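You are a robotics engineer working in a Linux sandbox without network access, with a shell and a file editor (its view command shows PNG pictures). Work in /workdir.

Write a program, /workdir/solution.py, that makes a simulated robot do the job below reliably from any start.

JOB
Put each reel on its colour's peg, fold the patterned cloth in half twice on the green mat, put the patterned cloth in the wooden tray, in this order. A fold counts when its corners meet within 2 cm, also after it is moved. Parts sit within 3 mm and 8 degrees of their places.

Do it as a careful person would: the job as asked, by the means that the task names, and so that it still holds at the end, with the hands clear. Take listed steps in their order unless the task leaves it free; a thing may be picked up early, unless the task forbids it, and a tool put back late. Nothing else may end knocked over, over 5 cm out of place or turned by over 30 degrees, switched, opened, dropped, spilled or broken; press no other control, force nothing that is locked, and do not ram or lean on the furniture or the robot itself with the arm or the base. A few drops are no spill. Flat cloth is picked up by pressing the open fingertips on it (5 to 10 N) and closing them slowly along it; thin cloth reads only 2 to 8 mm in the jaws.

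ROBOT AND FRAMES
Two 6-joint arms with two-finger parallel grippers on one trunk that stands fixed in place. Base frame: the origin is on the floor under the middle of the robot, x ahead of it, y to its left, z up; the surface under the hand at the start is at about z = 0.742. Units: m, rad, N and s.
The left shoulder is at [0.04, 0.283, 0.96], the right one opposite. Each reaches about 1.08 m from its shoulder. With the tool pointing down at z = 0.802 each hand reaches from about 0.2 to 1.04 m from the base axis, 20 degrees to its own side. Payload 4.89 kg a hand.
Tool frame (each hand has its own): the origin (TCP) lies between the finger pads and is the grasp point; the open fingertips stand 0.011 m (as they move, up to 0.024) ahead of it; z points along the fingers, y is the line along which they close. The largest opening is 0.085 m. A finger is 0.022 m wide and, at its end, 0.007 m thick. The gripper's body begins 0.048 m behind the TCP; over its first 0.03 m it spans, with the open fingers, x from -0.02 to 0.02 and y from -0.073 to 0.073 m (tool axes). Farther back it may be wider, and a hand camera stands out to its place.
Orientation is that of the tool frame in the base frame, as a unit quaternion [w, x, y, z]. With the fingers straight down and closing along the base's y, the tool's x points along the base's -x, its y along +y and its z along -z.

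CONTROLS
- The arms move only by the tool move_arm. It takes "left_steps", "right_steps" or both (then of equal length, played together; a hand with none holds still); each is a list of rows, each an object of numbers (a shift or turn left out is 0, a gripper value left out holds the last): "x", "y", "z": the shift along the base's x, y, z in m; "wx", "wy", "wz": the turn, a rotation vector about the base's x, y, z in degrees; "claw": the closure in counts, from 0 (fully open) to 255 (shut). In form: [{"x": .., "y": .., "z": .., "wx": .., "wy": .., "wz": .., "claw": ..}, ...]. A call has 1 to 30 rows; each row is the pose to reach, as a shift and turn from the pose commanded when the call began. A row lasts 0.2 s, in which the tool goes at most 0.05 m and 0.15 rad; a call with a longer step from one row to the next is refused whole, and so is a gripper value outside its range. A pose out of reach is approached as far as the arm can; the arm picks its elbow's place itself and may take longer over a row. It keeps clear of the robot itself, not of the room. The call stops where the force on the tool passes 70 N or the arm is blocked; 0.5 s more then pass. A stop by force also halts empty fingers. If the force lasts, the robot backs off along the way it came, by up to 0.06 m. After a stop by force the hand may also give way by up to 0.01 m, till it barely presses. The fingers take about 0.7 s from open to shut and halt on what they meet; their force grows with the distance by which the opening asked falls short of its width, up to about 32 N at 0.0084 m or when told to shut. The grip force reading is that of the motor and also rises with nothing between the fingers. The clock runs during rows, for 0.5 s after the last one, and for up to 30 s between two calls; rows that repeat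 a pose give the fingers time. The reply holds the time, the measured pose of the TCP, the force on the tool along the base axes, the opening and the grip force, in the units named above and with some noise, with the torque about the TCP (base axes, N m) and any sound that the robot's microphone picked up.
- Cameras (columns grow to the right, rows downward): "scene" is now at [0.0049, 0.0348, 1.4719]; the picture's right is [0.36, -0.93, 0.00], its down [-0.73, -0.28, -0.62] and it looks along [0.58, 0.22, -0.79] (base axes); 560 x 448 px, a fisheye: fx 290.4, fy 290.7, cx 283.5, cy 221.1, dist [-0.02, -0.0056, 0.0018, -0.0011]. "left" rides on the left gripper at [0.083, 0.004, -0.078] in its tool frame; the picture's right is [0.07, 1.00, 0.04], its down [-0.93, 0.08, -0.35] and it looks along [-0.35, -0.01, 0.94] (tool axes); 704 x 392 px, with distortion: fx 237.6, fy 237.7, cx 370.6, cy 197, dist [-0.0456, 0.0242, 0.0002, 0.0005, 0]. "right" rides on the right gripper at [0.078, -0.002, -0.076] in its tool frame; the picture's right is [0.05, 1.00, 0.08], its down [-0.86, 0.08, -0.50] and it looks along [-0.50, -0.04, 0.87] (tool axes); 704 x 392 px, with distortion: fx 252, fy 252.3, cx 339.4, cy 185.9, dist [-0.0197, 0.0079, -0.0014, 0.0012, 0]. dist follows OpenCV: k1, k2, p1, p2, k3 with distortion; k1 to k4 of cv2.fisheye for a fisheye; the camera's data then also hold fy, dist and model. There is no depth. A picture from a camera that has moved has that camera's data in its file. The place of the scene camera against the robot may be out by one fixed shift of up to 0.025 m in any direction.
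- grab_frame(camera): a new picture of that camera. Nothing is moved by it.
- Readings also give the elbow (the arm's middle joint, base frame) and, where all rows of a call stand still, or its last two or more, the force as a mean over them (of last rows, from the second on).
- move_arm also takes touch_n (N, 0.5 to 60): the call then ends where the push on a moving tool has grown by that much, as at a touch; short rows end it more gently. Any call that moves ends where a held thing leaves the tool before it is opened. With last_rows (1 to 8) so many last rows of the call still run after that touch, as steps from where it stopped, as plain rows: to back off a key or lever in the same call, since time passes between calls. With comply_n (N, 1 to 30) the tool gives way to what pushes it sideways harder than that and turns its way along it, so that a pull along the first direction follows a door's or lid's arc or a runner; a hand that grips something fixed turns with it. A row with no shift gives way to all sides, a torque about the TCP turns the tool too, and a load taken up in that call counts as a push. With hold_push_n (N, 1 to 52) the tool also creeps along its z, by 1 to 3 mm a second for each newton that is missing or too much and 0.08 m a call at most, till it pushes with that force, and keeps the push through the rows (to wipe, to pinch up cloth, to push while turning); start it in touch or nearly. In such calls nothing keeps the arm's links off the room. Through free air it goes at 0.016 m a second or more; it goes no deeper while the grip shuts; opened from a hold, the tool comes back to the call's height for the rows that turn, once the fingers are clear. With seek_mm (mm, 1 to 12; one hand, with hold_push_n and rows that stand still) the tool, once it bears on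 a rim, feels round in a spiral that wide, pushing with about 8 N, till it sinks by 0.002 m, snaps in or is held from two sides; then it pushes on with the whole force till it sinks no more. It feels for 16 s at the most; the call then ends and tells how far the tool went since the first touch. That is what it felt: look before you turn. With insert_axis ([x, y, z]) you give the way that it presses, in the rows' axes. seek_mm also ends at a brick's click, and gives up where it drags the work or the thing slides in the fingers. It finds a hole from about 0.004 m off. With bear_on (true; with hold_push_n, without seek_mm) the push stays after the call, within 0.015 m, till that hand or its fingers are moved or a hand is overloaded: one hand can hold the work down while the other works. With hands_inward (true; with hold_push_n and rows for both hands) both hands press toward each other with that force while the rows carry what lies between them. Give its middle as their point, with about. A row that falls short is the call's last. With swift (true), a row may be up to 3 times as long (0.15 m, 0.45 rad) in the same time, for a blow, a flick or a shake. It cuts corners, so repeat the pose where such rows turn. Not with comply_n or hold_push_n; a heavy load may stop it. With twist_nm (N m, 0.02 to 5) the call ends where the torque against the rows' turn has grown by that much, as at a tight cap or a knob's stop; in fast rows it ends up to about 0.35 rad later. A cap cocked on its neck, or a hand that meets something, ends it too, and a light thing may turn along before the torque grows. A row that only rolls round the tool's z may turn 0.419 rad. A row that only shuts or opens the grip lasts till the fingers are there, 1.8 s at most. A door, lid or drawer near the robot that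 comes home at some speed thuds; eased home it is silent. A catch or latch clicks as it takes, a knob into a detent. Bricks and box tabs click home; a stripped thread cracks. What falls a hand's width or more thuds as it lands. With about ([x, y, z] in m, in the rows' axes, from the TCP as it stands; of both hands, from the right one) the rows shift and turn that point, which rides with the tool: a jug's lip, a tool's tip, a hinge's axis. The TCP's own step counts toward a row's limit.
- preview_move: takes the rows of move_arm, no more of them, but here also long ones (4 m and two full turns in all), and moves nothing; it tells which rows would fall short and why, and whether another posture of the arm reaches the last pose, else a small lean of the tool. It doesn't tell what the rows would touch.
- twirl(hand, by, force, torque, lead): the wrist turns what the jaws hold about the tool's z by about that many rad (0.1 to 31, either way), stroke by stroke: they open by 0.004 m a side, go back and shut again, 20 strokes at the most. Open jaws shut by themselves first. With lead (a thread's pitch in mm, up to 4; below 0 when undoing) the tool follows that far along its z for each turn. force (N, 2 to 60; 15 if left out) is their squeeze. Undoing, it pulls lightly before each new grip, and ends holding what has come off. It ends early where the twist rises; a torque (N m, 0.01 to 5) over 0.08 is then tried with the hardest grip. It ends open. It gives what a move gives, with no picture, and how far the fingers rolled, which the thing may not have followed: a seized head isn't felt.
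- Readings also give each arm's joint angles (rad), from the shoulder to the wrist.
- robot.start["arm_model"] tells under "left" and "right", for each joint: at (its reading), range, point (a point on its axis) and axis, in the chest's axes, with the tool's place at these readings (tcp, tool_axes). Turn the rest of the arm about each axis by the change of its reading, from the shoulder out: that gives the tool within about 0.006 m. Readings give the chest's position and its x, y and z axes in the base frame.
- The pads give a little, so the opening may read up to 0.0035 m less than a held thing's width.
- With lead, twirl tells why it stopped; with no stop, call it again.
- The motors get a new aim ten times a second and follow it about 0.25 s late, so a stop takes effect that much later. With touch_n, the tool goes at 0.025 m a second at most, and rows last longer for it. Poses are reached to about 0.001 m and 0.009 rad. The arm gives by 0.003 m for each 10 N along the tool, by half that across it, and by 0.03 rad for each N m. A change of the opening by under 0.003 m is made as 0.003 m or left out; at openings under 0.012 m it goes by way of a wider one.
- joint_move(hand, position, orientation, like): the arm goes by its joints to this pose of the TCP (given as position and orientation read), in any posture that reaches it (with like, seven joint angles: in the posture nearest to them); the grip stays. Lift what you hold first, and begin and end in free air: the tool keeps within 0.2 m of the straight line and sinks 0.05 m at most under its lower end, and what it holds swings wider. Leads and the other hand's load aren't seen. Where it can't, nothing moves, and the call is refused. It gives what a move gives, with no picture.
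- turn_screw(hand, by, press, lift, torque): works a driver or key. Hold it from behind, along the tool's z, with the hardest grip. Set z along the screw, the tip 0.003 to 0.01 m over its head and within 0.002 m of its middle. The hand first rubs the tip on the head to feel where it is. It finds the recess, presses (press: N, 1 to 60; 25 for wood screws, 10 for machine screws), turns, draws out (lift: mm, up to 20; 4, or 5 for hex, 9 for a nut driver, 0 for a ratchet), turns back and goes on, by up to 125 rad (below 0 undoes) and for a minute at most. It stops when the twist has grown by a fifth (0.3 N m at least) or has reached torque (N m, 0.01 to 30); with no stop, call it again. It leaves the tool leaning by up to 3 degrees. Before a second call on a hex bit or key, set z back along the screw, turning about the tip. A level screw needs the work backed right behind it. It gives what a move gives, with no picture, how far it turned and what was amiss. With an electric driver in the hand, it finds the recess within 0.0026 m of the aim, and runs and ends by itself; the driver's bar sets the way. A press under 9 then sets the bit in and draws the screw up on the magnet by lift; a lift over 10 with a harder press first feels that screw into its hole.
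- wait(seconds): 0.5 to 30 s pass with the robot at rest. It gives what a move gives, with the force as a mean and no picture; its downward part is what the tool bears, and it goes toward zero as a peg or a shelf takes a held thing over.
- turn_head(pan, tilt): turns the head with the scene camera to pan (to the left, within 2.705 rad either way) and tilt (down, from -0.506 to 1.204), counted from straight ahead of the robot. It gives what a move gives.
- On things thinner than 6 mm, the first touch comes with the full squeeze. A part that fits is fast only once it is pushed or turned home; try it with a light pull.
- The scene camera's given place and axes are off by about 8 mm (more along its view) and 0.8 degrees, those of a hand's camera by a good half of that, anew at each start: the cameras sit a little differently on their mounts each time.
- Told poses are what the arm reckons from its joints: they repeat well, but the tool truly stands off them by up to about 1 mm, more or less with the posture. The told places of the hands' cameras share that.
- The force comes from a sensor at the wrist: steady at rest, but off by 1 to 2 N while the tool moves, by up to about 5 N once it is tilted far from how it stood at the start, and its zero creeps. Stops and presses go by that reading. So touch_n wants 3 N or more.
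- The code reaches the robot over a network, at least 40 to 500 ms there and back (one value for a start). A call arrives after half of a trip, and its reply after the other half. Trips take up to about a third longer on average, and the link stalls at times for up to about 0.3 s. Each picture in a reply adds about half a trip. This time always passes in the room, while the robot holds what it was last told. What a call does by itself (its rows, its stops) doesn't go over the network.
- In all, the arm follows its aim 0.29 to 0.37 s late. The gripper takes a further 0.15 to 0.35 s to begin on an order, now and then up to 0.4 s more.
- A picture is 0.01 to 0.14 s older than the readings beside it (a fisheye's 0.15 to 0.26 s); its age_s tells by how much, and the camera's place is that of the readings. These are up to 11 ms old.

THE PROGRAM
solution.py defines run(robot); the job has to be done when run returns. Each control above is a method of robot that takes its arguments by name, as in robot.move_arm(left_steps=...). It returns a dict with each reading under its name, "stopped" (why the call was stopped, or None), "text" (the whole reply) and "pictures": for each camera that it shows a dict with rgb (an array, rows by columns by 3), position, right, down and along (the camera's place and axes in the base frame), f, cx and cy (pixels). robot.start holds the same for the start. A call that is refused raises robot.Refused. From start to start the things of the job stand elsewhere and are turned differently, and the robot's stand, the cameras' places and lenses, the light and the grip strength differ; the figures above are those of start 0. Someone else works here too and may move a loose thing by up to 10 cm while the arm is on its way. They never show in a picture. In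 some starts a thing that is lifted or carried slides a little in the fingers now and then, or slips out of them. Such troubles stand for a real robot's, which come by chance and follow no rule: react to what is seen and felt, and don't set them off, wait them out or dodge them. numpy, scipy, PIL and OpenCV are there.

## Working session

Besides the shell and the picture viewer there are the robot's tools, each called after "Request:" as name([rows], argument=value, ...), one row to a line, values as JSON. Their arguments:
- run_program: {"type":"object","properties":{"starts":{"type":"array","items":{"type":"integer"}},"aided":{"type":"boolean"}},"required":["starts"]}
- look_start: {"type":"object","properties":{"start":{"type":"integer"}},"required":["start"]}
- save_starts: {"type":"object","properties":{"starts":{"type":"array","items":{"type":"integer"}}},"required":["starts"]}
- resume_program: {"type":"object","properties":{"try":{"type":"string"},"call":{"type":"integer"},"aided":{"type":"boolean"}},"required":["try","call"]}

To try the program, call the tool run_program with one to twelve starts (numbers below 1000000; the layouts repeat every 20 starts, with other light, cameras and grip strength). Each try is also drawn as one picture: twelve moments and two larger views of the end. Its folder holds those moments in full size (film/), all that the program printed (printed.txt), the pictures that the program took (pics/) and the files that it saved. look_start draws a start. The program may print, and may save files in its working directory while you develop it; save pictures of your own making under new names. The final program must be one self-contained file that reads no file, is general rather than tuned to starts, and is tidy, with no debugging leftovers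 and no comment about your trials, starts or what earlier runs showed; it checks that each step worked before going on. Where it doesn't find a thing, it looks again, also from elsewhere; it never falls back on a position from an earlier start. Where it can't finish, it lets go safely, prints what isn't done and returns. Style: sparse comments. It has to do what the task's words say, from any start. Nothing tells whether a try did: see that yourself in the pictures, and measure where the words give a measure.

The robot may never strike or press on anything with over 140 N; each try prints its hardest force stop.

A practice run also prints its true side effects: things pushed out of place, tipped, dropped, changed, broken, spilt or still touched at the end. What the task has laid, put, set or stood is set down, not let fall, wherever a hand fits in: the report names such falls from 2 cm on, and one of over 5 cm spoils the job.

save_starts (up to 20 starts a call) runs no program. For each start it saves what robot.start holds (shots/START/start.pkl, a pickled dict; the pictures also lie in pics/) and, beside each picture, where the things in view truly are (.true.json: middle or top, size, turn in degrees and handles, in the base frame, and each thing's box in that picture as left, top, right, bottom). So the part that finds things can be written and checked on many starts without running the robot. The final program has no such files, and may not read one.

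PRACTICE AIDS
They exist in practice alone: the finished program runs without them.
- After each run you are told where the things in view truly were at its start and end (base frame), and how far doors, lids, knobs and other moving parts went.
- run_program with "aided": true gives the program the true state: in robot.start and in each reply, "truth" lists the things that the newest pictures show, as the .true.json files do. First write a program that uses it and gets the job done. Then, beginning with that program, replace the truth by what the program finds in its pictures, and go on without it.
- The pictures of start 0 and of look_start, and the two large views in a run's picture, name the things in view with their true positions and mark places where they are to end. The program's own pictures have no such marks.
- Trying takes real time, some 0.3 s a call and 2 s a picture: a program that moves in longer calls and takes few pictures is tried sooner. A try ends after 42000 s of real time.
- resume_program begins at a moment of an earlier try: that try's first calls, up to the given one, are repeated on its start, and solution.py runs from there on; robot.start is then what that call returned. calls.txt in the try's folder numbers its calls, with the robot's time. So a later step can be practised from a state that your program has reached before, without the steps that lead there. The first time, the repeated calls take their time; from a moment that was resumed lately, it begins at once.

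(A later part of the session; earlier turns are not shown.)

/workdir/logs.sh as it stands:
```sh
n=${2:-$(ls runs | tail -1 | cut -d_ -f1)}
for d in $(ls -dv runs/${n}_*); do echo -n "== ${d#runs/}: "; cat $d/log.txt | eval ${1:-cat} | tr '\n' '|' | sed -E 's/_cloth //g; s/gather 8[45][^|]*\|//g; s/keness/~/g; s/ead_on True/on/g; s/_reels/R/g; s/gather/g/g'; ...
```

Request:
resume_program(try="028_start1011", call=209, aided=true)

```text
start 1011: the program ran to its end; ended at 467 s after 44 calls; force stops 0; side effects: none; picture: runs/038_start1011/film.png
truly, at the start (base frame, m): blue thread reel middle [0.537, -0.279, 0.761], turned 87.0 degrees; yellow thread reel middle [0.49, -0.426, 0.761], turned 171.0 degrees; red thread reel middle [0.517, -0.359, 0.761], turned -63.0 degrees; patterned cloth middle [0.656, 0.022, 0.743], its own corners [[0.828, -0.165, 0.742], [0.845, 0.191, 0.742], [0.485, 0.209, 0.742], [0.469, -0.15, 0.742]], 100% lying open; green mat top [0.664, 0.051, 0.742], turned 85.0 degrees; order tray top [0.7, -0.332, 0.745], turned -99.0 degrees; reel holder middle [0.437, -0.323, 0.761], turned -95.0 degrees; wooden tray middle [0.7, -0.332, 0.756], turned -99.0 degrees
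truly, at the end (base frame, m): blue thread reel middle [0.441, -0.265, 0.773], turned 141.0 degrees; yellow thread reel middle [0.436, -0.322, 0.773], turned -141.0 degrees; red thread reel middle [0.431, -0.381, 0.773], turned -15.0 degrees; patterned cloth middle [0.701, -0.342, 0.751], its own corners [[0.642, -0.246, 0.746], [0.646, -0.246, 0.745], [0.65, -0.237, 0.746], [0.647, -0.245, 0.746]], 20% lying open; green mat top [0.664, 0.051, 0.742], turned 85.0 degrees; order tray top [0.7, -0.332, 0.745], turned -99.0 degrees; wooden tray middle [0.7, -0.332, 0.756], turned -99.0 degrees; glue bottle middle [1.014, -0.38, 0.827], turned 54.0 degrees; reel holder middle [0.437, -0.323, 0.761], turned -95.0 degrees; teal t-shirt middle [0.693, 0.515, 0.766], its own corners (two of the hem, then the upper outer ends) [[0.71, 0.505, 0.741], [0.681, 0.566, 0.741], [0.663, 0.604, 0.745], [0.752, 0.436, 0.741]], the middle of its top edge [0.702, 0.629, 0.741], 24% lying open
```

```bash
cd /workdir && bash logs.sh cat 037; bash logs.sh
```

```text
== 037_start1007: 156,169,179,180 0.96 [-5,-8 -4,-4 -4,3] MAX 11 top 20|touch -2.3 [-0.9, 1.1, 0.6]|[-1.5, 1.2, 0.1] 695,286,741|[-0.9, 0.8, 0.3] 696,295,741|150,169,178,181 0.96 [-5,-7 -4,-3 -4,3] MAX 10 top 20|   REACH ['right hand out of reach, approached as far as the arm can: row 8 (row 8: joint 3 at its end (1 is at the shoulder); short by 0.003 m and 0.0 rad)'] [-0.447, 0.264, 0.0, 1.463, 1.728, 1.564, -0.45] [0.543, 1.492, 0.0, 0.049, 1.55, 1.574, 0.559]|
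== 038_start1011: 175,174,183,178 0.95 [1,-2 6,2 5,10] MAX 12 top 33|touch -3.2 [0.3, -1.2, 0.7]|[-0.1, -1.9, -0.1] 668,130,742|[0.0, -1.8, 0.6] 670,140,742|175,174,181,179 0.95 [1,-2 5,2 5,10] MAX 12 top 33|pinch 85.3/2.3 [0,1 4,2 4,9] MAX 9 top 28|up 85.3/2.3 [-1,-3 3,1 3,9] MAX 12 top 65|[-5,0 1,1 4,9] MAX 12 top 36|[-4,0 1,1 4,9] MAX 12 top 34|
```

```bash
cd /workdir && wc -l src/*.py dev/*.py && cat src/a_head.py src/b_arms.py
```

```text
    59 src/a_head.py
    80 src/b_arms.py
    75 src/c_view.py
   272 src/d_see.py
   441 src/e_job.py
   112 dev/base0.py
    33 dev/dbg.py
    38 dev/e1.py
    33 dev/e10.py
    28 dev/e11.py
    41 dev/e12.py
    51 dev/e13.py
    22 dev/e14.py
    22 dev/e15.py
    20 dev/e16.py
    31 dev/e17.py
    26 dev/e18.py
    32 dev/e2.py
    34 dev/e3.py
    33 dev/e4.py
    35 dev/e5.py
    53 dev/e6.py
    57 dev/e7.py
    62 dev/e8.py
    30 dev/e9.py
    25 dev/f1.py
    13 dev/f2.py
    22 dev/f3.py
     7 dev/f4.py
    26 dev/f5.py
    15 dev/g1.py
     7 dev/g2.py
    28 dev/lib1.py
    27 dev/lib2.py
    48 dev/lib3.py
    28 dev/lib4.py
    49 dev/res.py
    45 dev/trace.py
  2060 total
"""Puts the reels on their pegs, folds the cloth twice on the mat and lays it in the tray."""
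from collections import namedtuple
from contextlib import suppress
from itertools import combinations, product

import cv2
import numpy as np
from scipy import ndimage
from scipy.optimize import least_squares
from scipy.spatial.transform import Rotation as Rot

HANDS = ('left', 'right')
SIDE = {'left': 1, 'right': -1}
UP = np.array([0.0, 0.0, 1.0])
ROUGH_TABLE = 0.742
OPEN = 0.085
TIP = 0.0245
HUES = {'red': 357, 'yellow': 46, 'blue': 228}
REEL_HEIGHT, REEL_RADIUS, GRIP_DEPTH = 0.042, 0.015, 0.008
SEAT_HEIGHT, PEG_SPACING, RIM_HEIGHT = 0.012, 0.06, 0.031

Aim = namedtuple('Aim', 'pos rot opening', defaults=(None, None, None))
Box = namedtuple('Box', 'centre yaw size')


class Trouble(Exception):
    pass


class Retry(Trouble):
    """A trouble after which the step can be begun again."""


def at(xy, z):
    return np.array([xy[0], xy[1], z])


def heading(yaw):
    return np.array([np.cos(yaw), np.sin(yaw), 0.0])


def apart(a, b):
    return float(np.hypot(a[0] - b[0], a[1] - b[1]))


def half_turn(yaw):
    """The heading of the same line, within a quarter turn of straight ahead."""
    return (yaw + np.pi / 2) % np.pi - np.pi / 2


def down(yaw=0.0, lean=0.0, toward=0.0):
    """Fingers down and turned by yaw, their tips leaning by lean degrees toward a heading."""
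    tilt = Rot.from_rotvec(heading(toward - np.pi / 2) * np.radians(lean))
    return tilt * Rot.from_rotvec(UP * yaw) * Rot.from_quat([0, 1, 0, 0])


def tip_length(opening):
    return np.interp(opening, [0, 0.031, 0.045, 0.065, OPEN], [TIP, 0.0243, 0.0227, 0.0186, 0.011])


class Arms:
    """Straight moves of the two hands, and pictures from the cameras."""

    def __init__(self, robot):
        self.robot, self.reading = robot, robot.start
        self.aim = {hand: self.pose(hand) for hand in HANDS}
        self.mount = {hand: np.zeros(6) for hand in HANDS}
        self.white = {camera: white_of(picture) for camera, picture in robot.start['pictures'].items()}

    def pose(self, hand):
        return Aim(np.array(self.reading[hand + '_position']),
                   Rot.from_quat(np.roll(self.reading[hand + '_orientation'], -1)), self.reading[hand + '_opening'])

    @staticmethod
    def overreach(hand, aim):
        """The level shift by which an aim lies too far from the shoulder, or too near."""
        wrist = aim.pos - aim.rot.apply(UP * 0.242) - (0.06, 0.42 * SIDE[hand], 0.96)
        farthest = np.hypot(np.sqrt(0.80 ** 2 - wrist[2] ** 2) + 0.09, 0.127)
        radius = np.hypot(*wrist[:2])
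        return at(wrist, 0) * (1 - np.clip(radius, 0.28, farthest) / radius)

    def reachable(self, hand, aim):
        return aim._replace(pos=aim.pos - self.overreach(hand, aim))

    def move(self, *legs, **options):
        """Plays legs in one go; each is the hands' aims and the least number of rows to take."""
        paths = {hand: [self.aim[hand]] for hand in legs[0][0]}
        for aims, rows in legs:
            steps = {}
            for hand, aim in aims.items():
                last = paths[hand][-1]
                shift = np.zeros(3) if aim.pos is None else aim.pos - last.pos
                turn = np.zeros(3) if aim.rot is None else (aim.rot * last.rot.inv()).as_rotvec()
                rows = int(np.ceil(max(rows, np.linalg.norm(shift) / 0.048, np.linalg.norm(turn) / 0.14)))
                steps[hand] = last, shift, turn
            for hand, (last, shift, turn) in steps.items():
                paths[hand] += [Aim(last.pos + shift * k, Rot.from_rotvec(turn * k) * last.rot, aims[hand].opening)
                                for k in np.arange(1, rows + 1) / rows]
        for first in range(1, len(paths[hand]), 30):
            part = {hand: path[first:first + 30] for hand, path in paths.items()}
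            rows = {hand + '_steps': [self.row(hand, aim) for aim in path] for hand, path in part.items()}
            self.reading = self.robot.move_arm(**rows, **options)
            stop, short = self.reading['stopped'], 'out of reach' in self.reading['text']
            for hand, path in part.items():
                self.aim[hand] = self.pose(hand) if stop or short or 'hold_push_n' in options else path[-1]
            if stop and 'left the tool' in stop:
                raise Retry('something slipped out of the fingers')
            if short:
                raise Trouble('a pose is out of reach')
            if stop and not options:
                raise Trouble(stop)
            if stop:
                return True
        return False

    def row(self, hand, aim):
        base = self.aim[hand]
        change = [*(aim.pos - base.pos), *(aim.rot * base.rot.inv()).as_rotvec(degrees=True)]
        row = dict(zip(('x', 'y', 'z', 'wx', 'wy', 'wz'), map(float, change)))
        if aim.opening is not None:
            row['claw'] = float(np.clip(255 * (1 - aim.opening / OPEN), 0, 255))
        return row

    def go(self, hand, pos=None, rot=None, opening=None, rows=1, **options):
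        return self.move(({hand: Aim(pos, rot, opening)}, rows), **options)

    def travel(self, aims, clear):
        """Up to a clear height, across, and down to the aims."""
        def above(hand, aim):
            return self.reachable(hand, aim._replace(pos=at(aim.pos, max(aim.pos[2], clear))))
        self.move(({hand: above(hand, self.aim[hand]._replace(opening=None)) for hand in aims}, 1),
                  ({hand: above(hand, aim) for hand, aim in aims.items()}, 1), (aims, 1))

    def look(self, camera):
        self.reading = self.robot.wait(seconds=0.5)
        picture = self.robot.grab_frame(camera=camera)['pictures'][camera]
        tool = self.pose(camera) if camera in HANDS else None
        return View(picture, self.white[camera], tool, self.mount.get(camera))
```

```bash
cd /workdir && cat src/e_job.py | head -420
```

```text
class Job:
    def __init__(self, robot):
        self.robot = robot
        self.arms = Arms(robot)
        self.table = self.mat_top = ROUGH_TABLE
        self.mat = self.tray = self.reel_area = self.cloth_size = self.cloth_views = None
        self.reels, self.pegs = {}, {}

    @property
    def high(self):
        return self.table + 0.3

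    def park(self, hand):
        spot = at(self.mat.centre + (-0.1, 0.36 * SIDE[hand]), self.high + 0.03)
        self.arms.travel({hand: self.arms.reachable(hand, Aim(spot, down(), OPEN))}, self.high)

    def look_from(self, hand, spot, height, rot, clear=0.0):
        aim = self.arms.reachable(hand, Aim(at(spot, self.table + height), rot))
        self.arms.travel({hand: aim}, max(clear, aim.pos[2]))
        return self.arms.look(hand)

    def get_bearings(self):
        self.scan_table()
        heights = []
        for hand in HANDS:
            heights.append(self.calibrate(hand))
            self.park(hand)
        self.mat_top = np.mean(heights) - 0.001
        self.table = self.mat_top - 0.002

    def scan_table(self):
        """Rough places of the mat, the tray and the reels, from the head."""
        grid = Grid((0.75, 0.0), 0.7, 0.004)
        for head in (None, (0.0, 0.9), (-0.5, 0.9), (0.5, 0.9), (0.0, 0.6)):
            if head:
                self.arms.travel({hand: Aim(np.array([0.5, 0.6 * SIDE[hand], self.high + 0.1])) for hand in HANDS},
                                 self.high + 0.1)
                self.robot.turn_head(pan=head[0], tilt=head[1])
            image = self.arms.look('scene').sample(grid.points(self.table + 0.01))[0]
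            self.mat = find_mat(image, grid)
            self.tray = self.mat and find_tray(image, grid, self.mat)
            if not self.tray:
                continue
            free = (outside(self.mat, grid.xy) > 0.01) & (outside(self.tray, grid.xy) > 0.01)
            together = np.min([blurred(mask & free, grid, 0.06) for mask in colour_masks(image).values()], axis=0)
            if together.max() > 0.005:
                self.reel_area = grid.xy.reshape(-1, 2)[together.argmax()]
                return
        raise Trouble('the mat, the cloth, the tray or the reels are not in sight')

    def calibrate(self, hand):
        """Fits the hand's camera to views of the cloth's pattern and gives the cloth's height."""
        side = SIDE[hand]
        poses = ((down(), 0.3), (down(1.3 * side), 0.17), (down(0, 25), 0.2),
                 (down(-0.6 * side, 20, -1.3 * side), 0.2), (down(-1.57 * side), 0.22))
        for nearer in (0.05, 0.0, 0.1):
            spot = self.mat.centre - (nearer, 0)
            views = [self.look_from(hand, spot, height, rot) for rot, height in poses]
            fit = fit_mount(views, self.mat.centre)
            if fit is not None:
                self.arms.mount[hand] = fit[:6]
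                return fit[6]
        raise Trouble(f'the {hand} camera gives no steady view of the cloth')

    # Reels

    def place_reels(self):
        for _ in range(12):
            loose = self.survey_reels()
            if not loose:
                return
            fallen = [colour for colour in loose if self.reels[colour][2] < self.table + 2 * REEL_RADIUS]
            with suppress(Retry):
                if fallen:
                    self.right_reel(fallen[0])
                else:
                    self.place_reel(max(loose, key=lambda colour: self.roomiest(colour, self.reels[colour])))
            self.arms.go('right', at(self.arms.aim['right'].pos, self.table + 0.12))
            self.arms.go('right', rot=down(), opening=OPEN)
        raise Trouble('a reel does not go on its peg')

    def survey_reels(self):
        """Finds all reels and pegs, and gives the colours of the reels that are not seated yet."""
        self.reels, discs, looks = {}, {colour: [] for colour in HUES}, []
        seat = self.table + SEAT_HEIGHT
        for offset in ((0.02, 0), (0.15, 0), (-0.06, 0), (0.28, 0), (0.04, -0.1), (0.07, 0.2)):
            spot = self.reel_area + offset
            views = [self.look_from('right', spot + (0, y), 0.24, down()) for y in (0.11, -0.11)]
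            looks.append((views, spot))
            self.reels.update(find_reels(views, spot, self.table))
            for view, colour in product(views, HUES):
                discs[colour] += filter(self.off_cloth, find_discs(view, colour, spot, seat))
                top = self.reels.get(colour)
                if top is not None and top[2] > seat + 0.033 and on_own_disc(view, colour, at(top, seat)):
                    discs[colour].append(at(top, seat))
            self.pegs = find_pegs(discs)
            if self.pegs and len(self.reels) == len(HUES):
                break
        for colour, (views, spot) in product(self.pegs.keys() - self.reels.keys(), looks):
            for middle in filter(self.off_cloth, find_fallen(views, colour, spot, self.table)):
                if apart(middle, self.pegs[colour]) > 0.015:
                    self.reels.setdefault(colour, middle)
        if not self.pegs or len(self.reels) < len(HUES):
            raise Trouble('a reel or its peg is not in sight')
        self.reel_area = np.mean(list(self.pegs.values()), axis=0)[:2]
        return [colour for colour in HUES if apart(self.reels[colour], self.pegs[colour]) > 0.008]

    def off_cloth(self, spot):
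        return outside(self.mat, spot[:2]) > -0.04

    def room(self, colour, spot, yaw):
        """The room beside the open fingers at a reel's place."""
        others = [place[:2] for name, place in self.reels.items() if name != colour]
        others += [peg[:2] for peg in self.pegs.values() if apart(peg, spot) > 0.02]
        fingers = np.array(list(product((-0.011, 0, 0.011), (-0.04, -0.03, -0.022, 0.022, 0.03, 0.04))))
        points = spot[:2] + fingers @ box_axes(yaw)
        to_rim = abs(outside(self.tray, points) + 0.004).min() - 0.004
        return min(np.linalg.norm(points[:, None] - others, axis=-1).min() - REEL_RADIUS, to_rim, 0.02)

    def roomiest(self, colour, spot):
        """The most room that any turn of the hand gives, and that turn."""
        return max((self.room(colour, spot, yaw) - 0.002 * abs(yaw), yaw) for yaw in np.radians(np.arange(-90, 91, 6)))

    def close_look(self, spot, yaw, find):
        """Hovers beside a spot until the thing found there is seen from nearly straight above."""
        for _ in range(3):
            view = self.look_from('right', spot + heading(yaw) * 0.045, 0.11, down(yaw))
            found = min(find(view), key=lambda point: apart(point, spot), default=None)
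            if found is None or apart(found, spot) < 0.008:
                return found
            spot = found
        return None

    def lift_reel(self):
        """Shuts the jaws gently, then firmly, and lifts the reel between them."""
        arms = self.arms
        wide = arms.pose('right').opening
        arms.go('right', opening=wide - 0.013, rows=2)
        arms.go('right', opening=0.0, rows=3)
        if arms.pose('right').opening < 0.018:
            arms.go('right', opening=wide, rows=3)
            raise Retry('the fingers do not hold the reel')
        arms.go('right', at(arms.aim['right'].pos, self.table + 0.11), rows=4)

    def place_reel(self, colour):
        arms, known = self.arms, self.reels[colour]
        yaw = self.roomiest(colour, known)[1]
        arms.travel({'right': Aim(at(known, self.table + 0.11), down(yaw), 0.046)}, self.table + 0.11)
        top = self.close_look(known, yaw, lambda view: find_bores(view, known, known[2], 0.025))
        if top is None:
            raise Retry('the reel has been moved')
        grasp = top - UP * GRIP_DEPTH
        arms.go('right', top + UP * 0.035)
        if arms.go('right', grasp, touch_n=5):
            raise Retry('the fingers do not get round the reel')
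        self.lift_reel()
        seat = self.pegs[colour]
        peg = self.close_look(seat, self.roomiest(colour, seat)[1],
                              lambda view: find_discs(view, colour, seat, seat[2], 0.05))
        if peg is None or not self.thread_on(peg + UP * (REEL_HEIGHT - GRIP_DEPTH)):
            arms.travel({'right': Aim(grasp + UP * 0.02, down(yaw))}, self.table + 0.11)
            arms.go('right', grasp - UP * 0.003, touch_n=4)
        arms.go('right', opening=0.042, rows=3)

    def right_reel(self, colour):
        """Stands a fallen reel up in the empty tray; one that lies hemmed in is first laid there by its ends."""
        arms, known = self.arms, self.reels[colour]
        thread = self.close_look(known, 0, lambda view: find_threads(view, colour, known, known[2], 0.06))
        if thread is None:
            raise Retry('the reel has been moved')
        axis, across = thread[2], half_turn(thread[2] + np.pi / 2)
        if self.room(colour, thread, axis) < min(0.003, self.room(colour, thread, across)):
            take, put, opening = down(across), down(-np.pi / 2), 0.06
        else:
            take, put, opening = down(axis, 20, axis), down(-1.48, -70, -1.48), 0.046
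        arms.travel({'right': Aim(at(thread, self.table + 0.075), take, opening)}, self.table + 0.11)
        spot = thread[:2] - take.apply(UP * 0.027)[:2]
        arms.go('right', at(spot, self.table + 0.065))
        arms.go('right', at(spot, self.table + 0.015), touch_n=4)
        arms.go('right', arms.aim['right'].pos + UP * 0.004)
        self.lift_reel()
        spot = self.tray.centre + (-0.05, 0.04)
        arms.travel({'right': arms.reachable('right', Aim(at(spot, self.table + 0.06), put))}, self.table + 0.13)
        arms.go('right', at(arms.aim['right'].pos, self.table + 0.022), touch_n=4)
        arms.go('right', opening=arms.pose('right').opening + 0.005, rows=3)
        arms.go('right', opening=0.065, rows=3)

    def thread_on(self, home):
        """Lowers the held reel over a peg and tells whether it went down."""
        arms = self.arms
        arms.go('right', at(home, arms.aim['right'].pos[2]), rows=3)
        arms.go('right', home + UP * 0.045, rows=2)
        below = home - UP * 0.007
        for push in (dict(pos=below, touch_n=4), dict(pos=below, touch_n=8), dict(rows=2, hold_push_n=8, seek_mm=6)):
            arms.go('right', **push)
            if arms.pose('right').pos[2] < home[2] + 0.016:
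                return True
        return False

    def survey_tray(self):
        for _ in range(2):
            centre = self.tray.centre
            views = [self.look_from('right', centre + (x, 0), 0.3, down(0, lean)) for x, lean in ((-0.05, 0), (0.05, 15))]
            grid = Grid(centre, 0.35, 0.002)
            image = mosaic(views, grid, self.table + RIM_HEIGHT)
            tray = find_tray(image, grid, self.mat)
            if tray:
                self.tray = tray
                return image, grid
            self.scan_table()
        raise Trouble('the tray is not in sight')

    # Cloth

    def survey_cloth(self):
        """The outline of the cloth on the mat, seen by both hands."""
        arms, centre = self.arms, self.mat.centre
        for spread in (0.13, 0.17, 0.1):
            aims = {hand: Aim(at(centre + (0, spread * side), self.high), down(-side * np.pi / 2), OPEN)
                    for hand, side in SIDE.items()}
            for hand, aim in aims.items():
                while arms.overreach(hand, aim)[0] > 0:
                    aim.pos[0] -= 0.01
            arms.travel(aims, self.high)
            grid = Grid(centre, 0.36, 0.0015)
            self.cloth_views = [arms.look(hand) for hand in HANDS]
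            image = mosaic(self.cloth_views, grid, self.mat_top + 0.003)
            outline = find_outline(image, grid)
            if outline:
                self.mat = find_mat(image, grid) or self.mat
                return outline
        raise Trouble('the cloth is not in sight')

    def likeness(self, hand, spot):
        """How well the cloth under a hand agrees with the last survey."""
        grid, z = Grid(spot, 0.14, 0.002), self.mat_top + 0.003
        pair = [mosaic(views, grid, z) for views in ([self.arms.look(hand)], self.cloth_views)]
        both = ndimage.binary_erosion(pair[0].any(-1) & pair[1].any(-1), iterations=4)
        return np.corrcoef([blurred(excess(image, 'r', 'g'), grid, 0.005)[both] for image in pair])[0, 1]

    def touch_down(self, grips, opening, check=True):
        """Sets the open fingertips on the grips' spots."""
        def above(hand, height):
            spot, rot, _ = grips[hand]
            return Aim(spot + UP * height - rot.apply(UP * tip_length(opening)), rot, opening)
        self.arms.move(*[({hand: above(hand, height) for hand in grips}, 2) for height in (0.08, 0.03)])
        hand = next(iter(grips))
        if check and self.likeness(hand, grips[hand].pos) < 0.6:
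            raise Retry('the cloth has been moved')
        for hand in grips:
            if not self.arms.go(hand, above(hand, -0.015).pos, touch_n=3):
                raise Retry('the fingers do not meet the cloth')
        return {hand: above(hand, 0).pos for hand in grips}

    def gather(self, grips, strokes, check=True):
        """Presses the fingertips on the cloth and draws it into a ridge, in strokes from wide to narrow."""
        arms = self.arms
        places = self.touch_down(grips, strokes[0][0], check)
        for k, (wide, narrow) in enumerate(strokes):
            if k:
                arms.move(({hand: Aim(arms.aim[hand].pos - UP * 0.002, opening=wide) for hand in grips}, 1))
            steps = np.linspace(wide, narrow, int(np.ceil((wide - narrow) / 0.0135)) + 1)[1:]
            openings = [None] * 4 + list(steps) + [0] * (0 if narrow else 4)
            arms.move(*[(dict.fromkeys(grips, Aim(opening=opening)), 1) for opening in openings], hold_push_n=6)
            if narrow:
                raised = {hand: Aim(at(places[hand], arms.pose(hand).pos[2] + 0.006), grips[hand].rot) for hand in grips}
                arms.move((raised, 2), (dict.fromkeys(grips, Aim(opening=0.04)), 1))

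    def sweep(self, grips, yaw, *stations):
        """Leads the fingertips through stations: way ahead of the spots, height, lean, rows, opening."""
        self.arms.move(*[({hand: station(grip, yaw, ahead, height, lean, *opening) for hand, grip in grips.items()}, rows)
                         for ahead, height, lean, rows, *opening in stations])

    def check_hold(self, hands):
        if min(self.arms.pose(hand).opening for hand in hands) < 0.0007:
            raise Retry('the fingers do not hold the cloth')

    def slide(self, spot, yaw, *goals):
        """Presses the left hand on the cloth and slides it through goals: place, turn and rows."""
        arms = self.arms
        self.park('right')
        self.touch_down({'left': Aim(at(spot, self.mat_top), down(yaw - np.pi / 2))}, OPEN)
        z = arms.aim['left'].pos[2]
        legs = [({'left': arms.reachable('left', Aim(at(place, z), down(yaw - np.pi / 2 + turn)))}, rows)
                for place, turn, rows in goals]
        arms.move(({'left': Aim()}, 2), *legs, hold_push_n=4)
        arms.go('left', arms.aim['left'].pos + UP * 0.05, rows=2)

    def crease_grips(self, cloth, insets, ahead=(0.0, 0.0), tilt=0.0):
        """Left and right grips on the cloth's middle line, with the cameras outward."""
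        grips = {}
        for (hand, side), inset, forward in zip(SIDE.items(), insets, ahead):
            spot = cloth.middle[hand] + np.array([forward, -side * inset]) @ box_axes(cloth.yaw)
            rot = down(cloth.yaw - side * np.pi / 2, tilt, cloth.yaw - side * np.pi / 2)
            grips[hand] = Aim(at(spot, self.mat_top), rot)
        return grips

    def hang_and_lay(self, grips, yaw, hang, centre, height):
        """Lifts the cloth by its middle line so that the halves hang together, and trails it down."""
        self.check_hold(grips)
        self.sweep(grips, yaw, (0, 0.025, 0, 3))
        self.check_hold(grips)
        self.sweep(grips, yaw, (0, hang + 0.05, 15, 6))
        shift = at(centre, self.mat_top) - heading(yaw) * 0.08 - np.mean([grip.pos for grip in grips.values()], axis=0)
        for (hand, grip), extreme in product(grips.items(), ((0.29, hang + 0.05, 35), (-0.035, 0.05, 45))):
            shift -= self.arms.overreach(hand, station(Aim(grip.pos + shift, grip.rot), yaw, *extreme))
        ends = {hand: Aim(grip.pos + shift, grip.rot) for hand, grip in grips.items()}
        self.sweep(ends, yaw, (0.29, hang + 0.05, 35, 8))
        self.sweep(ends, yaw, (0.27, hang + 0.035, 35, 1), (0.15, hang - 0.015, 30, 5),
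                   (0.09, hang - 0.06, 35, 3), (0, height, 45, 6))
        self.sweep(ends, yaw, (0, height + 0.004, 45, 3, 0.016), (-0.035, height + 0.04, 45, 3), (0, 0.1, 20, 4))

    def fold_first(self):
        for _ in range(3):
            cloth = self.survey_cloth()
            self.cloth_size = self.cloth_size or max(cloth.length, cloth.width)
            grips = self.crease_grips(cloth, (0.032, 0.032), (0.001, 0.001))
            beyond = sum(self.arms.overreach(hand, station(grip, cloth.yaw, 0, 0, 0))[:2] for hand, grip in grips.items())
            if np.linalg.norm(beyond) < 0.003:
                break
            way = -beyond / np.linalg.norm(beyond)
            self.slide(cloth.centre + way * 0.1, cloth.yaw, (cloth.centre + way * 0.105 - beyond, 0, 8))
        if not cloth.measures(self.cloth_size, self.cloth_size, 0.13):
            raise Trouble('the cloth does not lie open')
        self.gather(grips, [(0.036, 0.012), (0.04, 0)])
        self.hang_and_lay(grips, cloth.yaw, cloth.length / 2 - 0.032, self.mat.centre, 0.012)

    def turn_half(self):
        """Turns the halved cloth lengthwise, with its open side on the left."""
        cloth = self.survey_cloth()
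        if not cloth.measures(self.cloth_size / 2, self.cloth_size, 0.02):
            raise Trouble('the first fold is not even')
        goal, turn = self.mat.centre.copy(), np.pi / 2 + self.mat.yaw - cloth.yaw
        while self.arms.overreach('right', Aim(at(goal, self.table), down())).any() and apart(goal, self.mat.centre) < 0.1:
            goal -= (0.003, 0.01)
        self.slide(cloth.centre, cloth.yaw, (self.mat.centre, turn, 17), (goal, turn, 8))

    def fold_second(self):
        cloth = self.survey_cloth()
        if not cloth.measures(self.cloth_size, self.cloth_size / 2, 0.13):
            raise Trouble('the halved cloth does not lie lengthwise')
        # Both layers rise together only near the first crease, so the ridge is begun there.
        self.gather({'right': self.crease_grips(cloth, (0, 0.045))['right']}, [(0.036, 0.012), (0.04, 0.012)])
        ridged = self.survey_cloth()
        grips = self.crease_grips(ridged, (0.025, 0.028), (0.002, 0.002), 4)
        self.gather(grips, [(0.06, 0)])
        self.hang_and_lay(grips, ridged.yaw, ridged.length / 2 - 0.028, cloth.centre, 0.014)

    def turn_quarter(self):
        """Turns the folded cloth so that its last crease faces the tray."""
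        cloth = self.survey_cloth()
        if not cloth.measures(self.cloth_size / 2, self.cloth_size / 2, 0.03):
            raise Trouble('the second fold is not even')
        sideways = heading(self.tray.yaw)[:2]
        goal = self.mat.centre + sideways * np.clip((self.tray.centre - self.mat.centre) @ sideways, -0.08, 0.08)
        self.slide(cloth.centre, cloth.yaw, (goal, self.tray.yaw + np.pi / 2 - cloth.yaw, 20))

    def scoop(self, edge, yaw):
        """Slides the lower finger along the mat under the crease while the jaws shut."""
        grips = {'right': Aim(at(edge, self.mat_top), down(yaw - np.pi / 2, 12, yaw - np.pi / 2))}
        sin, cos = np.sin(np.radians(50)), np.cos(np.radians(50))

        def lower_tip_at(ahead, height, opening, rows):
            short = TIP - tip_length(opening)
            return (ahead + opening / 2 * cos + short * sin, height + (opening / 2 + 0.009) * sin - short * cos,
                    50, rows, opening)

        self.sweep(grips, yaw, (-0.02, 0.2, 50, 1, 0.05), lower_tip_at(-0.02, 0.04, 0.05, 3))
        self.sweep(grips, yaw, lower_tip_at(-0.02, 0, 0.05, 4), lower_tip_at(0.021, 0, 0.05, 4),
                   lower_tip_at(0.029, 0, 0.03, 3), lower_tip_at(0.037, 0, 0.015, 3), lower_tip_at(0.045, 0, 0, 5))
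        self.sweep(grips, yaw, (0.03, 0.03, 50, 3), (-0.02, 0.055, 50, 4))
        self.check_hold(grips)

    def trail_into_tray(self):
        """Draws the cloth by its crease over the rim, so that its corners stay together."""
        cloth = self.survey_cloth()
        self.park('left')
        self.survey_tray()
        self.scoop(cloth.middle['right'], cloth.yaw + np.pi / 2)
        tray = self.tray
        yaw, last = tray.yaw + np.pi / 2, 0.03 - cloth.width / 2
        end = {'right': Aim(at(tray.centre, self.table + 0.005), down(tray.yaw, 12, tray.yaw))}
        self.sweep(end, yaw, (tray.size[1] / 2 + 0.02, 0.055, 50, 8))
        self.sweep(end, yaw, (0, 0.05, 50, 10), (last, 0.045, 40, 8), (last, 0.016, 35, 5))
        self.sweep(end, yaw, (last, 0.022, 35, 3, 0.025), (last - 0.018, 0.04, 35, 3), (last - 0.045, 0.1, 35, 3))

    def check_tray(self):
        image, grid = self.survey_tray()
        cloth = find_cloth(image, grid)
        if cloth is None or np.mean(outside(self.tray, grid.xy[cloth]) > 0) > 0.05:
            raise Trouble('the cloth does not lie within the tray')

    # Order of work

    def let_go(self):
        """Sets down whatever the hands hold and lifts them clear."""
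        arms = self.arms
        for hand in HANDS:
            pose = arms.pose(hand)
            if pose.opening < 0.035:
                if pose.opening > 0.0007 and pose.pos[2] > self.table + 0.04:
                    arms.go(hand, at(pose.pos, self.table + 0.035), touch_n=4)
                arms.go(hand, opening=pose.opening + 0.014, rows=3)
        arms.move(({hand: arms.reachable(hand, Aim(at(aim.pos, max(aim.pos[2], self.table + 0.12)), aim.rot))
                    for hand, aim in arms.aim.items()}, 3))

    def attempt(self, step, tries=3):
        for remaining in reversed(range(tries)):
            try:
                return step()
            except Retry:
                if not remaining:
                    raise
                self.let_go()

    def work(self):
        stages = {'reels on their pegs': (self.get_bearings, self.survey_tray, self.place_reels),
                  'first fold': (self.fold_first, self.turn_half),
                  'second fold': (self.fold_second, self.turn_quarter),
```

```bash
cd /workdir && tail -n +418 src/e_job.py; cat src/c_view.py src/d_see.py
```

```text
        stages = {'reels on their pegs': (self.get_bearings, self.survey_tray, self.place_reels),
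                  'first fold': (self.fold_first, self.turn_half),
                  'second fold': (self.fold_second, self.turn_quarter),
                  'cloth in the tray': (self.trail_into_tray, self.check_tray)}
        undone = list(stages)
        try:
            for name, steps in stages.items():
                for step in steps:
                    self.attempt(step)
                undone.remove(name)
        except (Trouble, self.robot.Refused) as trouble:
            print(f'Not done: {", ".join(undone)} ({trouble}).')
            with suppress(Trouble, self.robot.Refused):
                self.let_go()


def station(grip, yaw, ahead, height, lean, opening=None):
    """The aim that puts the shut fingertips ahead of and above a grip's spot, leaning along yaw."""
    rot = Rot.from_rotvec(heading(yaw - np.pi / 2) * np.radians(lean)) * grip.rot
    return Aim(grip.pos + heading(yaw) * ahead + UP * height - rot.apply(UP * TIP), rot, opening)


def run(robot):
    Job(robot).work()

class Grid:
    """A square of the table seen from above: columns run along x, rows along y."""

    def __init__(self, centre, half, cell):
        self.cell = cell
        self.origin = np.array(centre[:2]) - half
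        steps = np.arange(int(2 * half / cell) + 1)
        self.xy = self.place(np.dstack(np.meshgrid(steps, steps)))

    def place(self, cells):
        return self.origin + np.asarray(cells, float) * self.cell

    def points(self, z):
        return np.dstack([self.xy, np.full(self.xy.shape[:2], z)])

    def disc(self, diameter):
        n = int(diameter / self.cell) // 2 * 2 + 1
        return cv2.getStructuringElement(cv2.MORPH_ELLIPSE, (n, n))


def white_of(picture):
    pixels = np.float32(picture['rgb']).reshape(-1, 3)
    pixels = pixels[pixels.max(1) < 248]
    dimmest = pixels.min(1)
    return np.median(pixels[dimmest >= np.percentile(dimmest, 90)], axis=0)


class View:
    """A white-balanced picture and its camera; tool is the pose of the hand that carries it."""

    def __init__(self, picture, white, tool=None, mount=None):
        self.data, self.tool = picture, tool
        self.rgb = np.float32(picture['rgb']) / white
        self.remount(mount)

    def remount(self, mount):
        self.eye = np.array(self.data['position'], float)
        self.axes = np.array([self.data[k] for k in ('right', 'down', 'along')], float)
        if self.tool:
            turn = self.tool.rot
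            self.eye += turn.apply(mount[:3])
            self.axes = Rot.from_rotvec(turn.apply(mount[3:])).apply(self.axes)

    def sample(self, points):
        """The colours at points in space, and which of them are in sight."""
        d = self.data
        x, y, z = np.moveaxis((points - self.eye) @ self.axes.T, -1, 0)
        x, y = x / np.maximum(z, 1e-3), y / np.maximum(z, 1e-3)
        r2 = x * x + y * y + 1e-12
        if d['model'] == 'fisheye':
            angle = np.arctan(np.sqrt(r2))
            gain = angle * np.polyval([*d['dist'][::-1], 1], angle ** 2) / np.sqrt(r2)
            x, y = x * gain, y * gain
        else:
            k1, k2, p1, p2, k3 = d['dist']
            gain = np.polyval([k3, k2, k1, 1], r2) + 2 * (p1 * y + p2 * x)
            x, y = x * gain + p2 * r2, y * gain + p1 * r2
        col, row = np.float32(d['cx'] + d['f'] * x), np.float32(d['cy'] + d['fy'] * y)
        rows, cols = self.rgb.shape[:2]
        seen = (z > 0.01) & (r2 < 3.5) & (col > 1) & (col < cols - 2) & (row > 1) & (row < rows - 2)
        if self.tool:
            frame = self.tool.rot.as_matrix()
            eye, rays = (self.eye - self.tool.pos) @ frame, (points - self.eye) @ frame
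            for face in (0.02, -0.02):
                hit = eye + rays * ((face - eye[0]) / np.minimum(rays[..., :1], -1e-6))
                between = (abs(hit[..., 1]) < self.tool.opening / 2 - 0.002) & (hit[..., 2] > -0.035)
                seen &= between | (abs(hit[..., 1]) > 0.078) | (hit[..., 2] > tip_length(self.tool.opening))
        return cv2.remap(self.rgb, col, row, cv2.INTER_LINEAR) * seen[..., None], seen

    def shift(self, points, z):
        """Points moved along their lines of sight to the height z."""
        rays = points - self.eye
        return self.eye + rays * (z - self.eye[2]) / rays[..., 2:]


def excess(image, a, b):
    """By what share of the brightness the colour channel a exceeds b."""
    return (image[..., 'rgb'.index(a)] - image[..., 'rgb'.index(b)]) / (image.max(-1) + 0.05)


def opened(mask, kernel):
    return cv2.morphologyEx(np.uint8(mask), cv2.MORPH_OPEN, kernel) > 0


def closed(mask, kernel):
    return cv2.morphologyEx(np.uint8(mask), cv2.MORPH_CLOSE, kernel) > 0


def patches(mask, most=12):
    """The connected parts of a mask, largest first."""
    labels, _ = ndimage.label(mask)
    return [labels == k + 1 for k in np.argsort(-np.bincount(labels.ravel())[1:])[:most]]


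def box_axes(yaw):
    return np.array([heading(yaw)[:2], heading(yaw + np.pi / 2)[:2]])


def box_round(points):
    angle = np.radians(cv2.minAreaRect(np.float32(points * 1000))[2])
    yaw = (angle + np.pi / 4) % (np.pi / 2) - np.pi / 4
    local = points @ box_axes(yaw).T
    return Box((local.min(0) + local.max(0)) / 2 @ box_axes(yaw), yaw, np.ptp(local, axis=0))


def outside(box, points):
    """How far points lie outside a box; negative within it."""
    return (abs((points - box.centre) @ box_axes(box.yaw).T) - box.size / 2).max(-1)


def blurred(image, grid, sigma):
    return cv2.GaussianBlur(np.float32(image), (0, 0), sigma / grid.cell)


def find_cloth(image, grid):
    """The mask of the largest patch that is both warm in colour and patterned, or None."""
    warmth = blurred(excess(image, 'r', 'b'), grid, 0.0015)
    patterned = blurred(abs(warmth - blurred(warmth, grid, 0.008)), grid, 0.012) > 0.05
    warm = closed((excess(image, 'r', 'g') > 0.15) & (warmth > 0.2), grid.disc(0.035))
    for patch in patches(opened(warm & patterned, grid.disc(0.06)), 1):
        if patch.sum() * grid.cell ** 2 > 0.012:
            return patch
    return None


def find_mat(image, grid):
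    cloth = find_cloth(image, grid)
    if cloth is None:
        return None
    green = (excess(image, 'g', 'r') > 0.15) & (excess(image, 'g', 'b') > 0)
    for patch in patches(closed(opened(green, grid.disc(0.008)) | cloth, grid.disc(0.04))):
        box = box_round(grid.xy[patch])
        if (patch & cloth).any() and (patch & green).sum() > 0.15 * patch.sum() and np.ptp(box.size) < 0.12:
            return box
    return None


def find_tray(image, grid, mat):
    wood = (excess(image, 'r', 'b') > 0.22) & (excess(image, 'r', 'g') > 0.08) & (outside(mat, grid.xy) > -0.01)
    for patch in patches(opened(ndimage.binary_fill_holes(wood), grid.disc(0.05))):
        box = box_round(grid.xy[patch])
        filled = patch.sum() * grid.cell ** 2 / box.size.prod()
        if 0.19 < box.size.min() and box.size.max() < min(0.36, 1.15 * box.size.min()) and filled > 0.85:
            return box
    return None


def match_patches(first, second, both, half=20, search=22):
    """Pairs of cells that show the same spot in two top views."""
    span = half + search
    usable = cv2.erode(np.uint8(both), np.ones((2 * span + 1,) * 2), borderValue=0)
    pairs = []
    for row, col in np.argwhere(usable[::30, ::30]) * 30:
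        patch = first[row - half:row + half + 1, col - half:col + half + 1]
        area = second[row - span:row + span + 1, col - span:col + span + 1]
        score = cv2.matchTemplate(area, patch, cv2.TM_CCOEFF_NORMED)
        _, best, _, (x, y) = cv2.minMaxLoc(score)
        if best > 0.8 and 0 < x < 2 * search and 0 < y < 2 * search:
            fine = [(a - c) / (2 * (a - 2 * b + c)) for a, b, c in (score[y, x - 1:x + 2], score[y - 1:y + 2, x])]
            pairs.append([(col, row), (col + x + fine[0] - search, row + y + fine[1] - search)])
    return np.reshape(pairs, (-1, 2, 2))


def fit_mount(views, centre):
    """The camera's error on its mount and the height of the flat cloth that make all views agree."""
    grid = Grid(centre, 0.21, 0.001)
    state = np.append(np.zeros(6), ROUGH_TABLE)

    def misfit(trial, links):
        for view in views:
            view.remount(trial[:6])
        gaps = [np.subtract(*[view.shift(view.eye + rays @ view.axes, trial[6])[:, :2] for view, rays in link])
                for link in links]
        return np.append(np.concatenate(gaps), trial[:6] * 0.03)

    for _ in range(2):
        images, seen = zip(*[view.sample(grid.points(state[6])) for view in views])
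        cloth = [closed(excess(image, 'r', 'g') > 0.15, grid.disc(0.03)) & sight for image, sight in zip(images, seen)]
        greys = [blurred(image[..., 1], grid, 0.001) for image in images]
        links = []
        for i, j in combinations(range(len(views)), 2):
            spots = np.insert(grid.place(match_patches(greys[i], greys[j], cloth[i] & cloth[j])), 2, state[6], axis=2)
            links.append([(views[k], (spots[:, n] - views[k].eye) @ views[k].axes.T) for n, k in enumerate((i, j))])
        if sum(len(link[0][1]) > 2 for link in links) < 0.6 * len(links):
            return None
        fit = least_squares(misfit, state, args=(links,), loss='soft_l1', f_scale=0.0005, x_scale=0.01)
        state = fit.x
        error = np.percentile(abs(misfit(state, links)), 80)
    return state if error < 0.0015 else None


def colour_masks(image, vivid=0.45):
    hue, saturation, value = np.moveaxis(cv2.cvtColor(np.float32(image), cv2.COLOR_RGB2HSV), -1, 0)
    return {name: (abs((hue - centre + 180) % 360 - 180) < (35 if name == 'blue' else 22))
            & (saturation > (0.3 if name == 'blue' else vivid)) & (value > 0.04) for name, centre in HUES.items()}


def find_discs(view, colour, centre, z, half=0.2):
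    """The middles of round patches like the coloured disc round a peg."""
    grid = Grid(centre, half, 0.0007)
    mask = colour_masks(blurred(view.sample(grid.points(z))[0], grid, 0.0007))[colour]
    discs = []
    for patch in patches(opened(ndimage.binary_fill_holes(mask), grid.disc(0.033))):
        rim = grid.xy[patch & ~ndimage.binary_erosion(patch)]
        fit = least_squares(lambda c: np.linalg.norm(rim - c[:2], axis=1) - c[2], [*rim.mean(0), 0.02],
                            loss='cauchy', f_scale=0.0005)
        if 0.017 < fit.x[2] < 0.027 and np.percentile(abs(fit.fun), 75) < 0.001:
            discs.append(at(fit.x, z))
    return discs


def find_pegs(discs):
    """Of the discs seen in each colour, the three that stand evenly in a row."""
    def misfit(row):
        short, other, whole = sorted(apart(*pair) for pair in combinations(row, 2))
        return other - short + abs(whole - 2 * short) + max(abs(short - PEG_SPACING) - 0.01, 0)
    row = min(product(*discs.values()), key=misfit, default=None)
    return dict(zip(discs, row)) if row and misfit(row) < 0.02 else {}


def find_bores(view, centre, z, half=0.3):
    """The tops of upright reels: dark holes with wood all round."""
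    grid = Grid(centre, half, 0.0007)
    image = blurred(view.sample(grid.points(z))[0], grid, 0.001)
    wood = (excess(image, 'r', 'b') > 0.1) & (excess(image, 'r', 'b') < 0.68) & (excess(image, 'r', 'g') < 0.42)
    light = image[..., 0]
    ring = grid.disc(0.019)
    ring -= ndimage.binary_erosion(ring)
    around = cv2.erode(light * wood, ring, borderValue=0)
    depth = (around - light) / (around + 0.1)
    bores = []
    for patch in patches(depth > 0.3):
        row, col = np.round(ndimage.center_of_mass(patch)).astype(int)
        near = np.linalg.norm(grid.xy - grid.xy[row, col], axis=-1) < 0.008
        weights = np.clip(0.75 - light[near] / around[patch].max(), 0, 0.3)
        if weights.sum() * grid.cell ** 2 > 6e-6:
            bores.append(at(np.average(grid.xy[near], axis=0, weights=weights), z))
    return bores


def thread_votes(view, top):
    """How much of each colour shows on the side of a reel that faces the camera."""
    sight = view.eye - top
    facing = np.arctan2(sight[1], sight[0])
    points = np.array([[top + heading(facing + turn) * 0.012 - UP * drop for turn in np.linspace(-0.6, 0.6, 7)]
                       for drop in np.linspace(0.018, 0.03, 5)])
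    masks = colour_masks(view.sample(points)[0])
    return np.array([mask.mean() for mask in masks.values()]) * (np.hypot(*sight[:2]) / sight[2]) ** 2


def on_own_disc(view, colour, seat):
    """Whether the disc's colour shows round the foot of a reel, on the side toward the camera."""
    sight = view.eye - seat
    turns = np.arctan2(sight[1], sight[0]) + np.linspace(-1.4, 1.4, 15)
    return colour_masks(view.sample(np.array([[seat + heading(turn) * 0.0175 for turn in turns]]))[0])[colour].mean() > 0.6


def meet(views, points):
    """Where the lines of sight through points cross, and by how much they miss."""
    def spots(z):
        return np.array([view.shift(point, z) for view, point in zip(views, points)])
    fit = least_squares(lambda z: np.subtract(*spots(z[0])) * 1000, [points[0][2]])
    return spots(fit.x[0]).mean(0), np.linalg.norm(fit.fun) / 1000


def find_reels(views, centre, table):
    """The tops of the reels that two views both show, by colour."""
    reels = {}
    for pair in product(*[find_bores(view, centre, table + REEL_HEIGHT) for view in views]):
        if apart(*pair) < 0.025:
            top, miss = meet(views, pair)
            votes = sum(thread_votes(view, top) for view in views)
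            if miss < 0.003 and 0.03 < top[2] - table < 0.065 and votes.max() > 0.02:
                reels[list(HUES)[votes.argmax()]] = top
    return reels


def find_threads(view, colour, centre, z, half=0.3):
    """Patches of thread as large as the side of a reel, each as x, y and the heading of its axis."""
    grid = Grid(centre, half, 0.001)
    image = blurred(view.sample(grid.points(z))[0], grid, 0.001)
    threads = []
    for vivid in (0.74, 0.64, 0.52):
        for patch in patches(opened(colour_masks(image, vivid)[colour], grid.disc(0.012)), 40):
            box = box_round(grid.xy[patch])
            width, length = sorted(box.size)
            solid = patch.sum() * grid.cell ** 2 > 0.75 * width * length
            new = all(apart(box.centre, thread) > 0.02 for thread in threads)
            if 0.02 < width < 0.042 and max(0.03, 1.12 * width) < length < 0.055 and solid and new:
                threads.append(np.append(box.centre, half_turn(box.yaw + np.pi / 2 * box.size.argmax())))
    return threads


def find_fallen(views, colour, centre, table):
    """The middles of the things that two views both show like a reel on its side."""
    z = table + REEL_RADIUS
    return [at(np.mean(pair, axis=0), z) for pair in product(*[find_threads(view, colour, centre, z) for view in views])
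            if apart(*pair) < 0.015]


def mosaic(views, grid, z):
    """One top view from several, each spot taken from the nearest camera that sees it."""
    images, seen = zip(*[view.sample(grid.points(z)) for view in views])
    cost = [np.linalg.norm(grid.xy - view.eye[:2], axis=-1) + 9 * ~sight for view, sight in zip(views, seen)]
    return np.choose(np.argmin(cost, axis=0)[..., None], images)


def find_outline(image, grid):
    """The cloth's four corners, from straight lines fitted to its sides."""
    cloth = find_cloth(image, grid)
    if cloth is None:
        return None
    vivid = (excess(image, 'r', 'g') > 0.15) & (excess(image, 'r', 'b') > 0.3)
    points = grid.xy[vivid & (cv2.dilate(np.uint8(cloth), grid.disc(0.016)) > 0)]
    box = box_round(points)
    lines = []
    for k in range(4):
        axes = box_axes(box.yaw + k * np.pi / 2)
        out, along = ((points - box.centre) @ axes.T).T
        ends = np.linspace(along.min() + 0.012, along.max() - 0.012, int(np.ptp(along) / 0.024) + 1)
        parts = [np.flatnonzero((along >= a) & (along < b)) for a, b in zip(ends, ends[1:])]
        edge = [part[out[part].argmax()] for part in parts if len(part)]
        slope, offset = least_squares(lambda c: np.polyval(c, along[edge]) - out[edge], [0, np.median(out[edge])],
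                                      loss='cauchy', f_scale=0.002).x
        lines.append([*(axes[0] - slope * axes[1]), -offset])
    crossings = np.cross(lines, np.roll(lines, -1, axis=0))
    return Outline(box.centre + crossings[:, :2] / crossings[:, 2:], cloth.sum() * grid.cell ** 2)


class Outline:
    """A four-sided cloth; its length runs away from the robot, its width across."""

    def __init__(self, corners, area):
        far_left, near_left, near_right, far_right = self.corners = corners
        self.centre = corners.mean(0)
        self.middle = {'left': (far_left + near_left) / 2, 'right': (far_right + near_right) / 2,
                       'near': (near_left + near_right) / 2, 'far': (far_left + far_right) / 2}
        self.length = apart(self.middle['far'], self.middle['near'])
        self.width = apart(self.middle['left'], self.middle['right'])
        x, y = self.middle['left'] - self.middle['right']
        self.yaw = np.arctan2(-x, y)
        self.filled = area / (self.length * self.width)

    def measures(self, length, width, slack):
        return max(abs(self.length - length), abs(self.width - width)) < slack and abs(self.filled - 1) < 0.1
```

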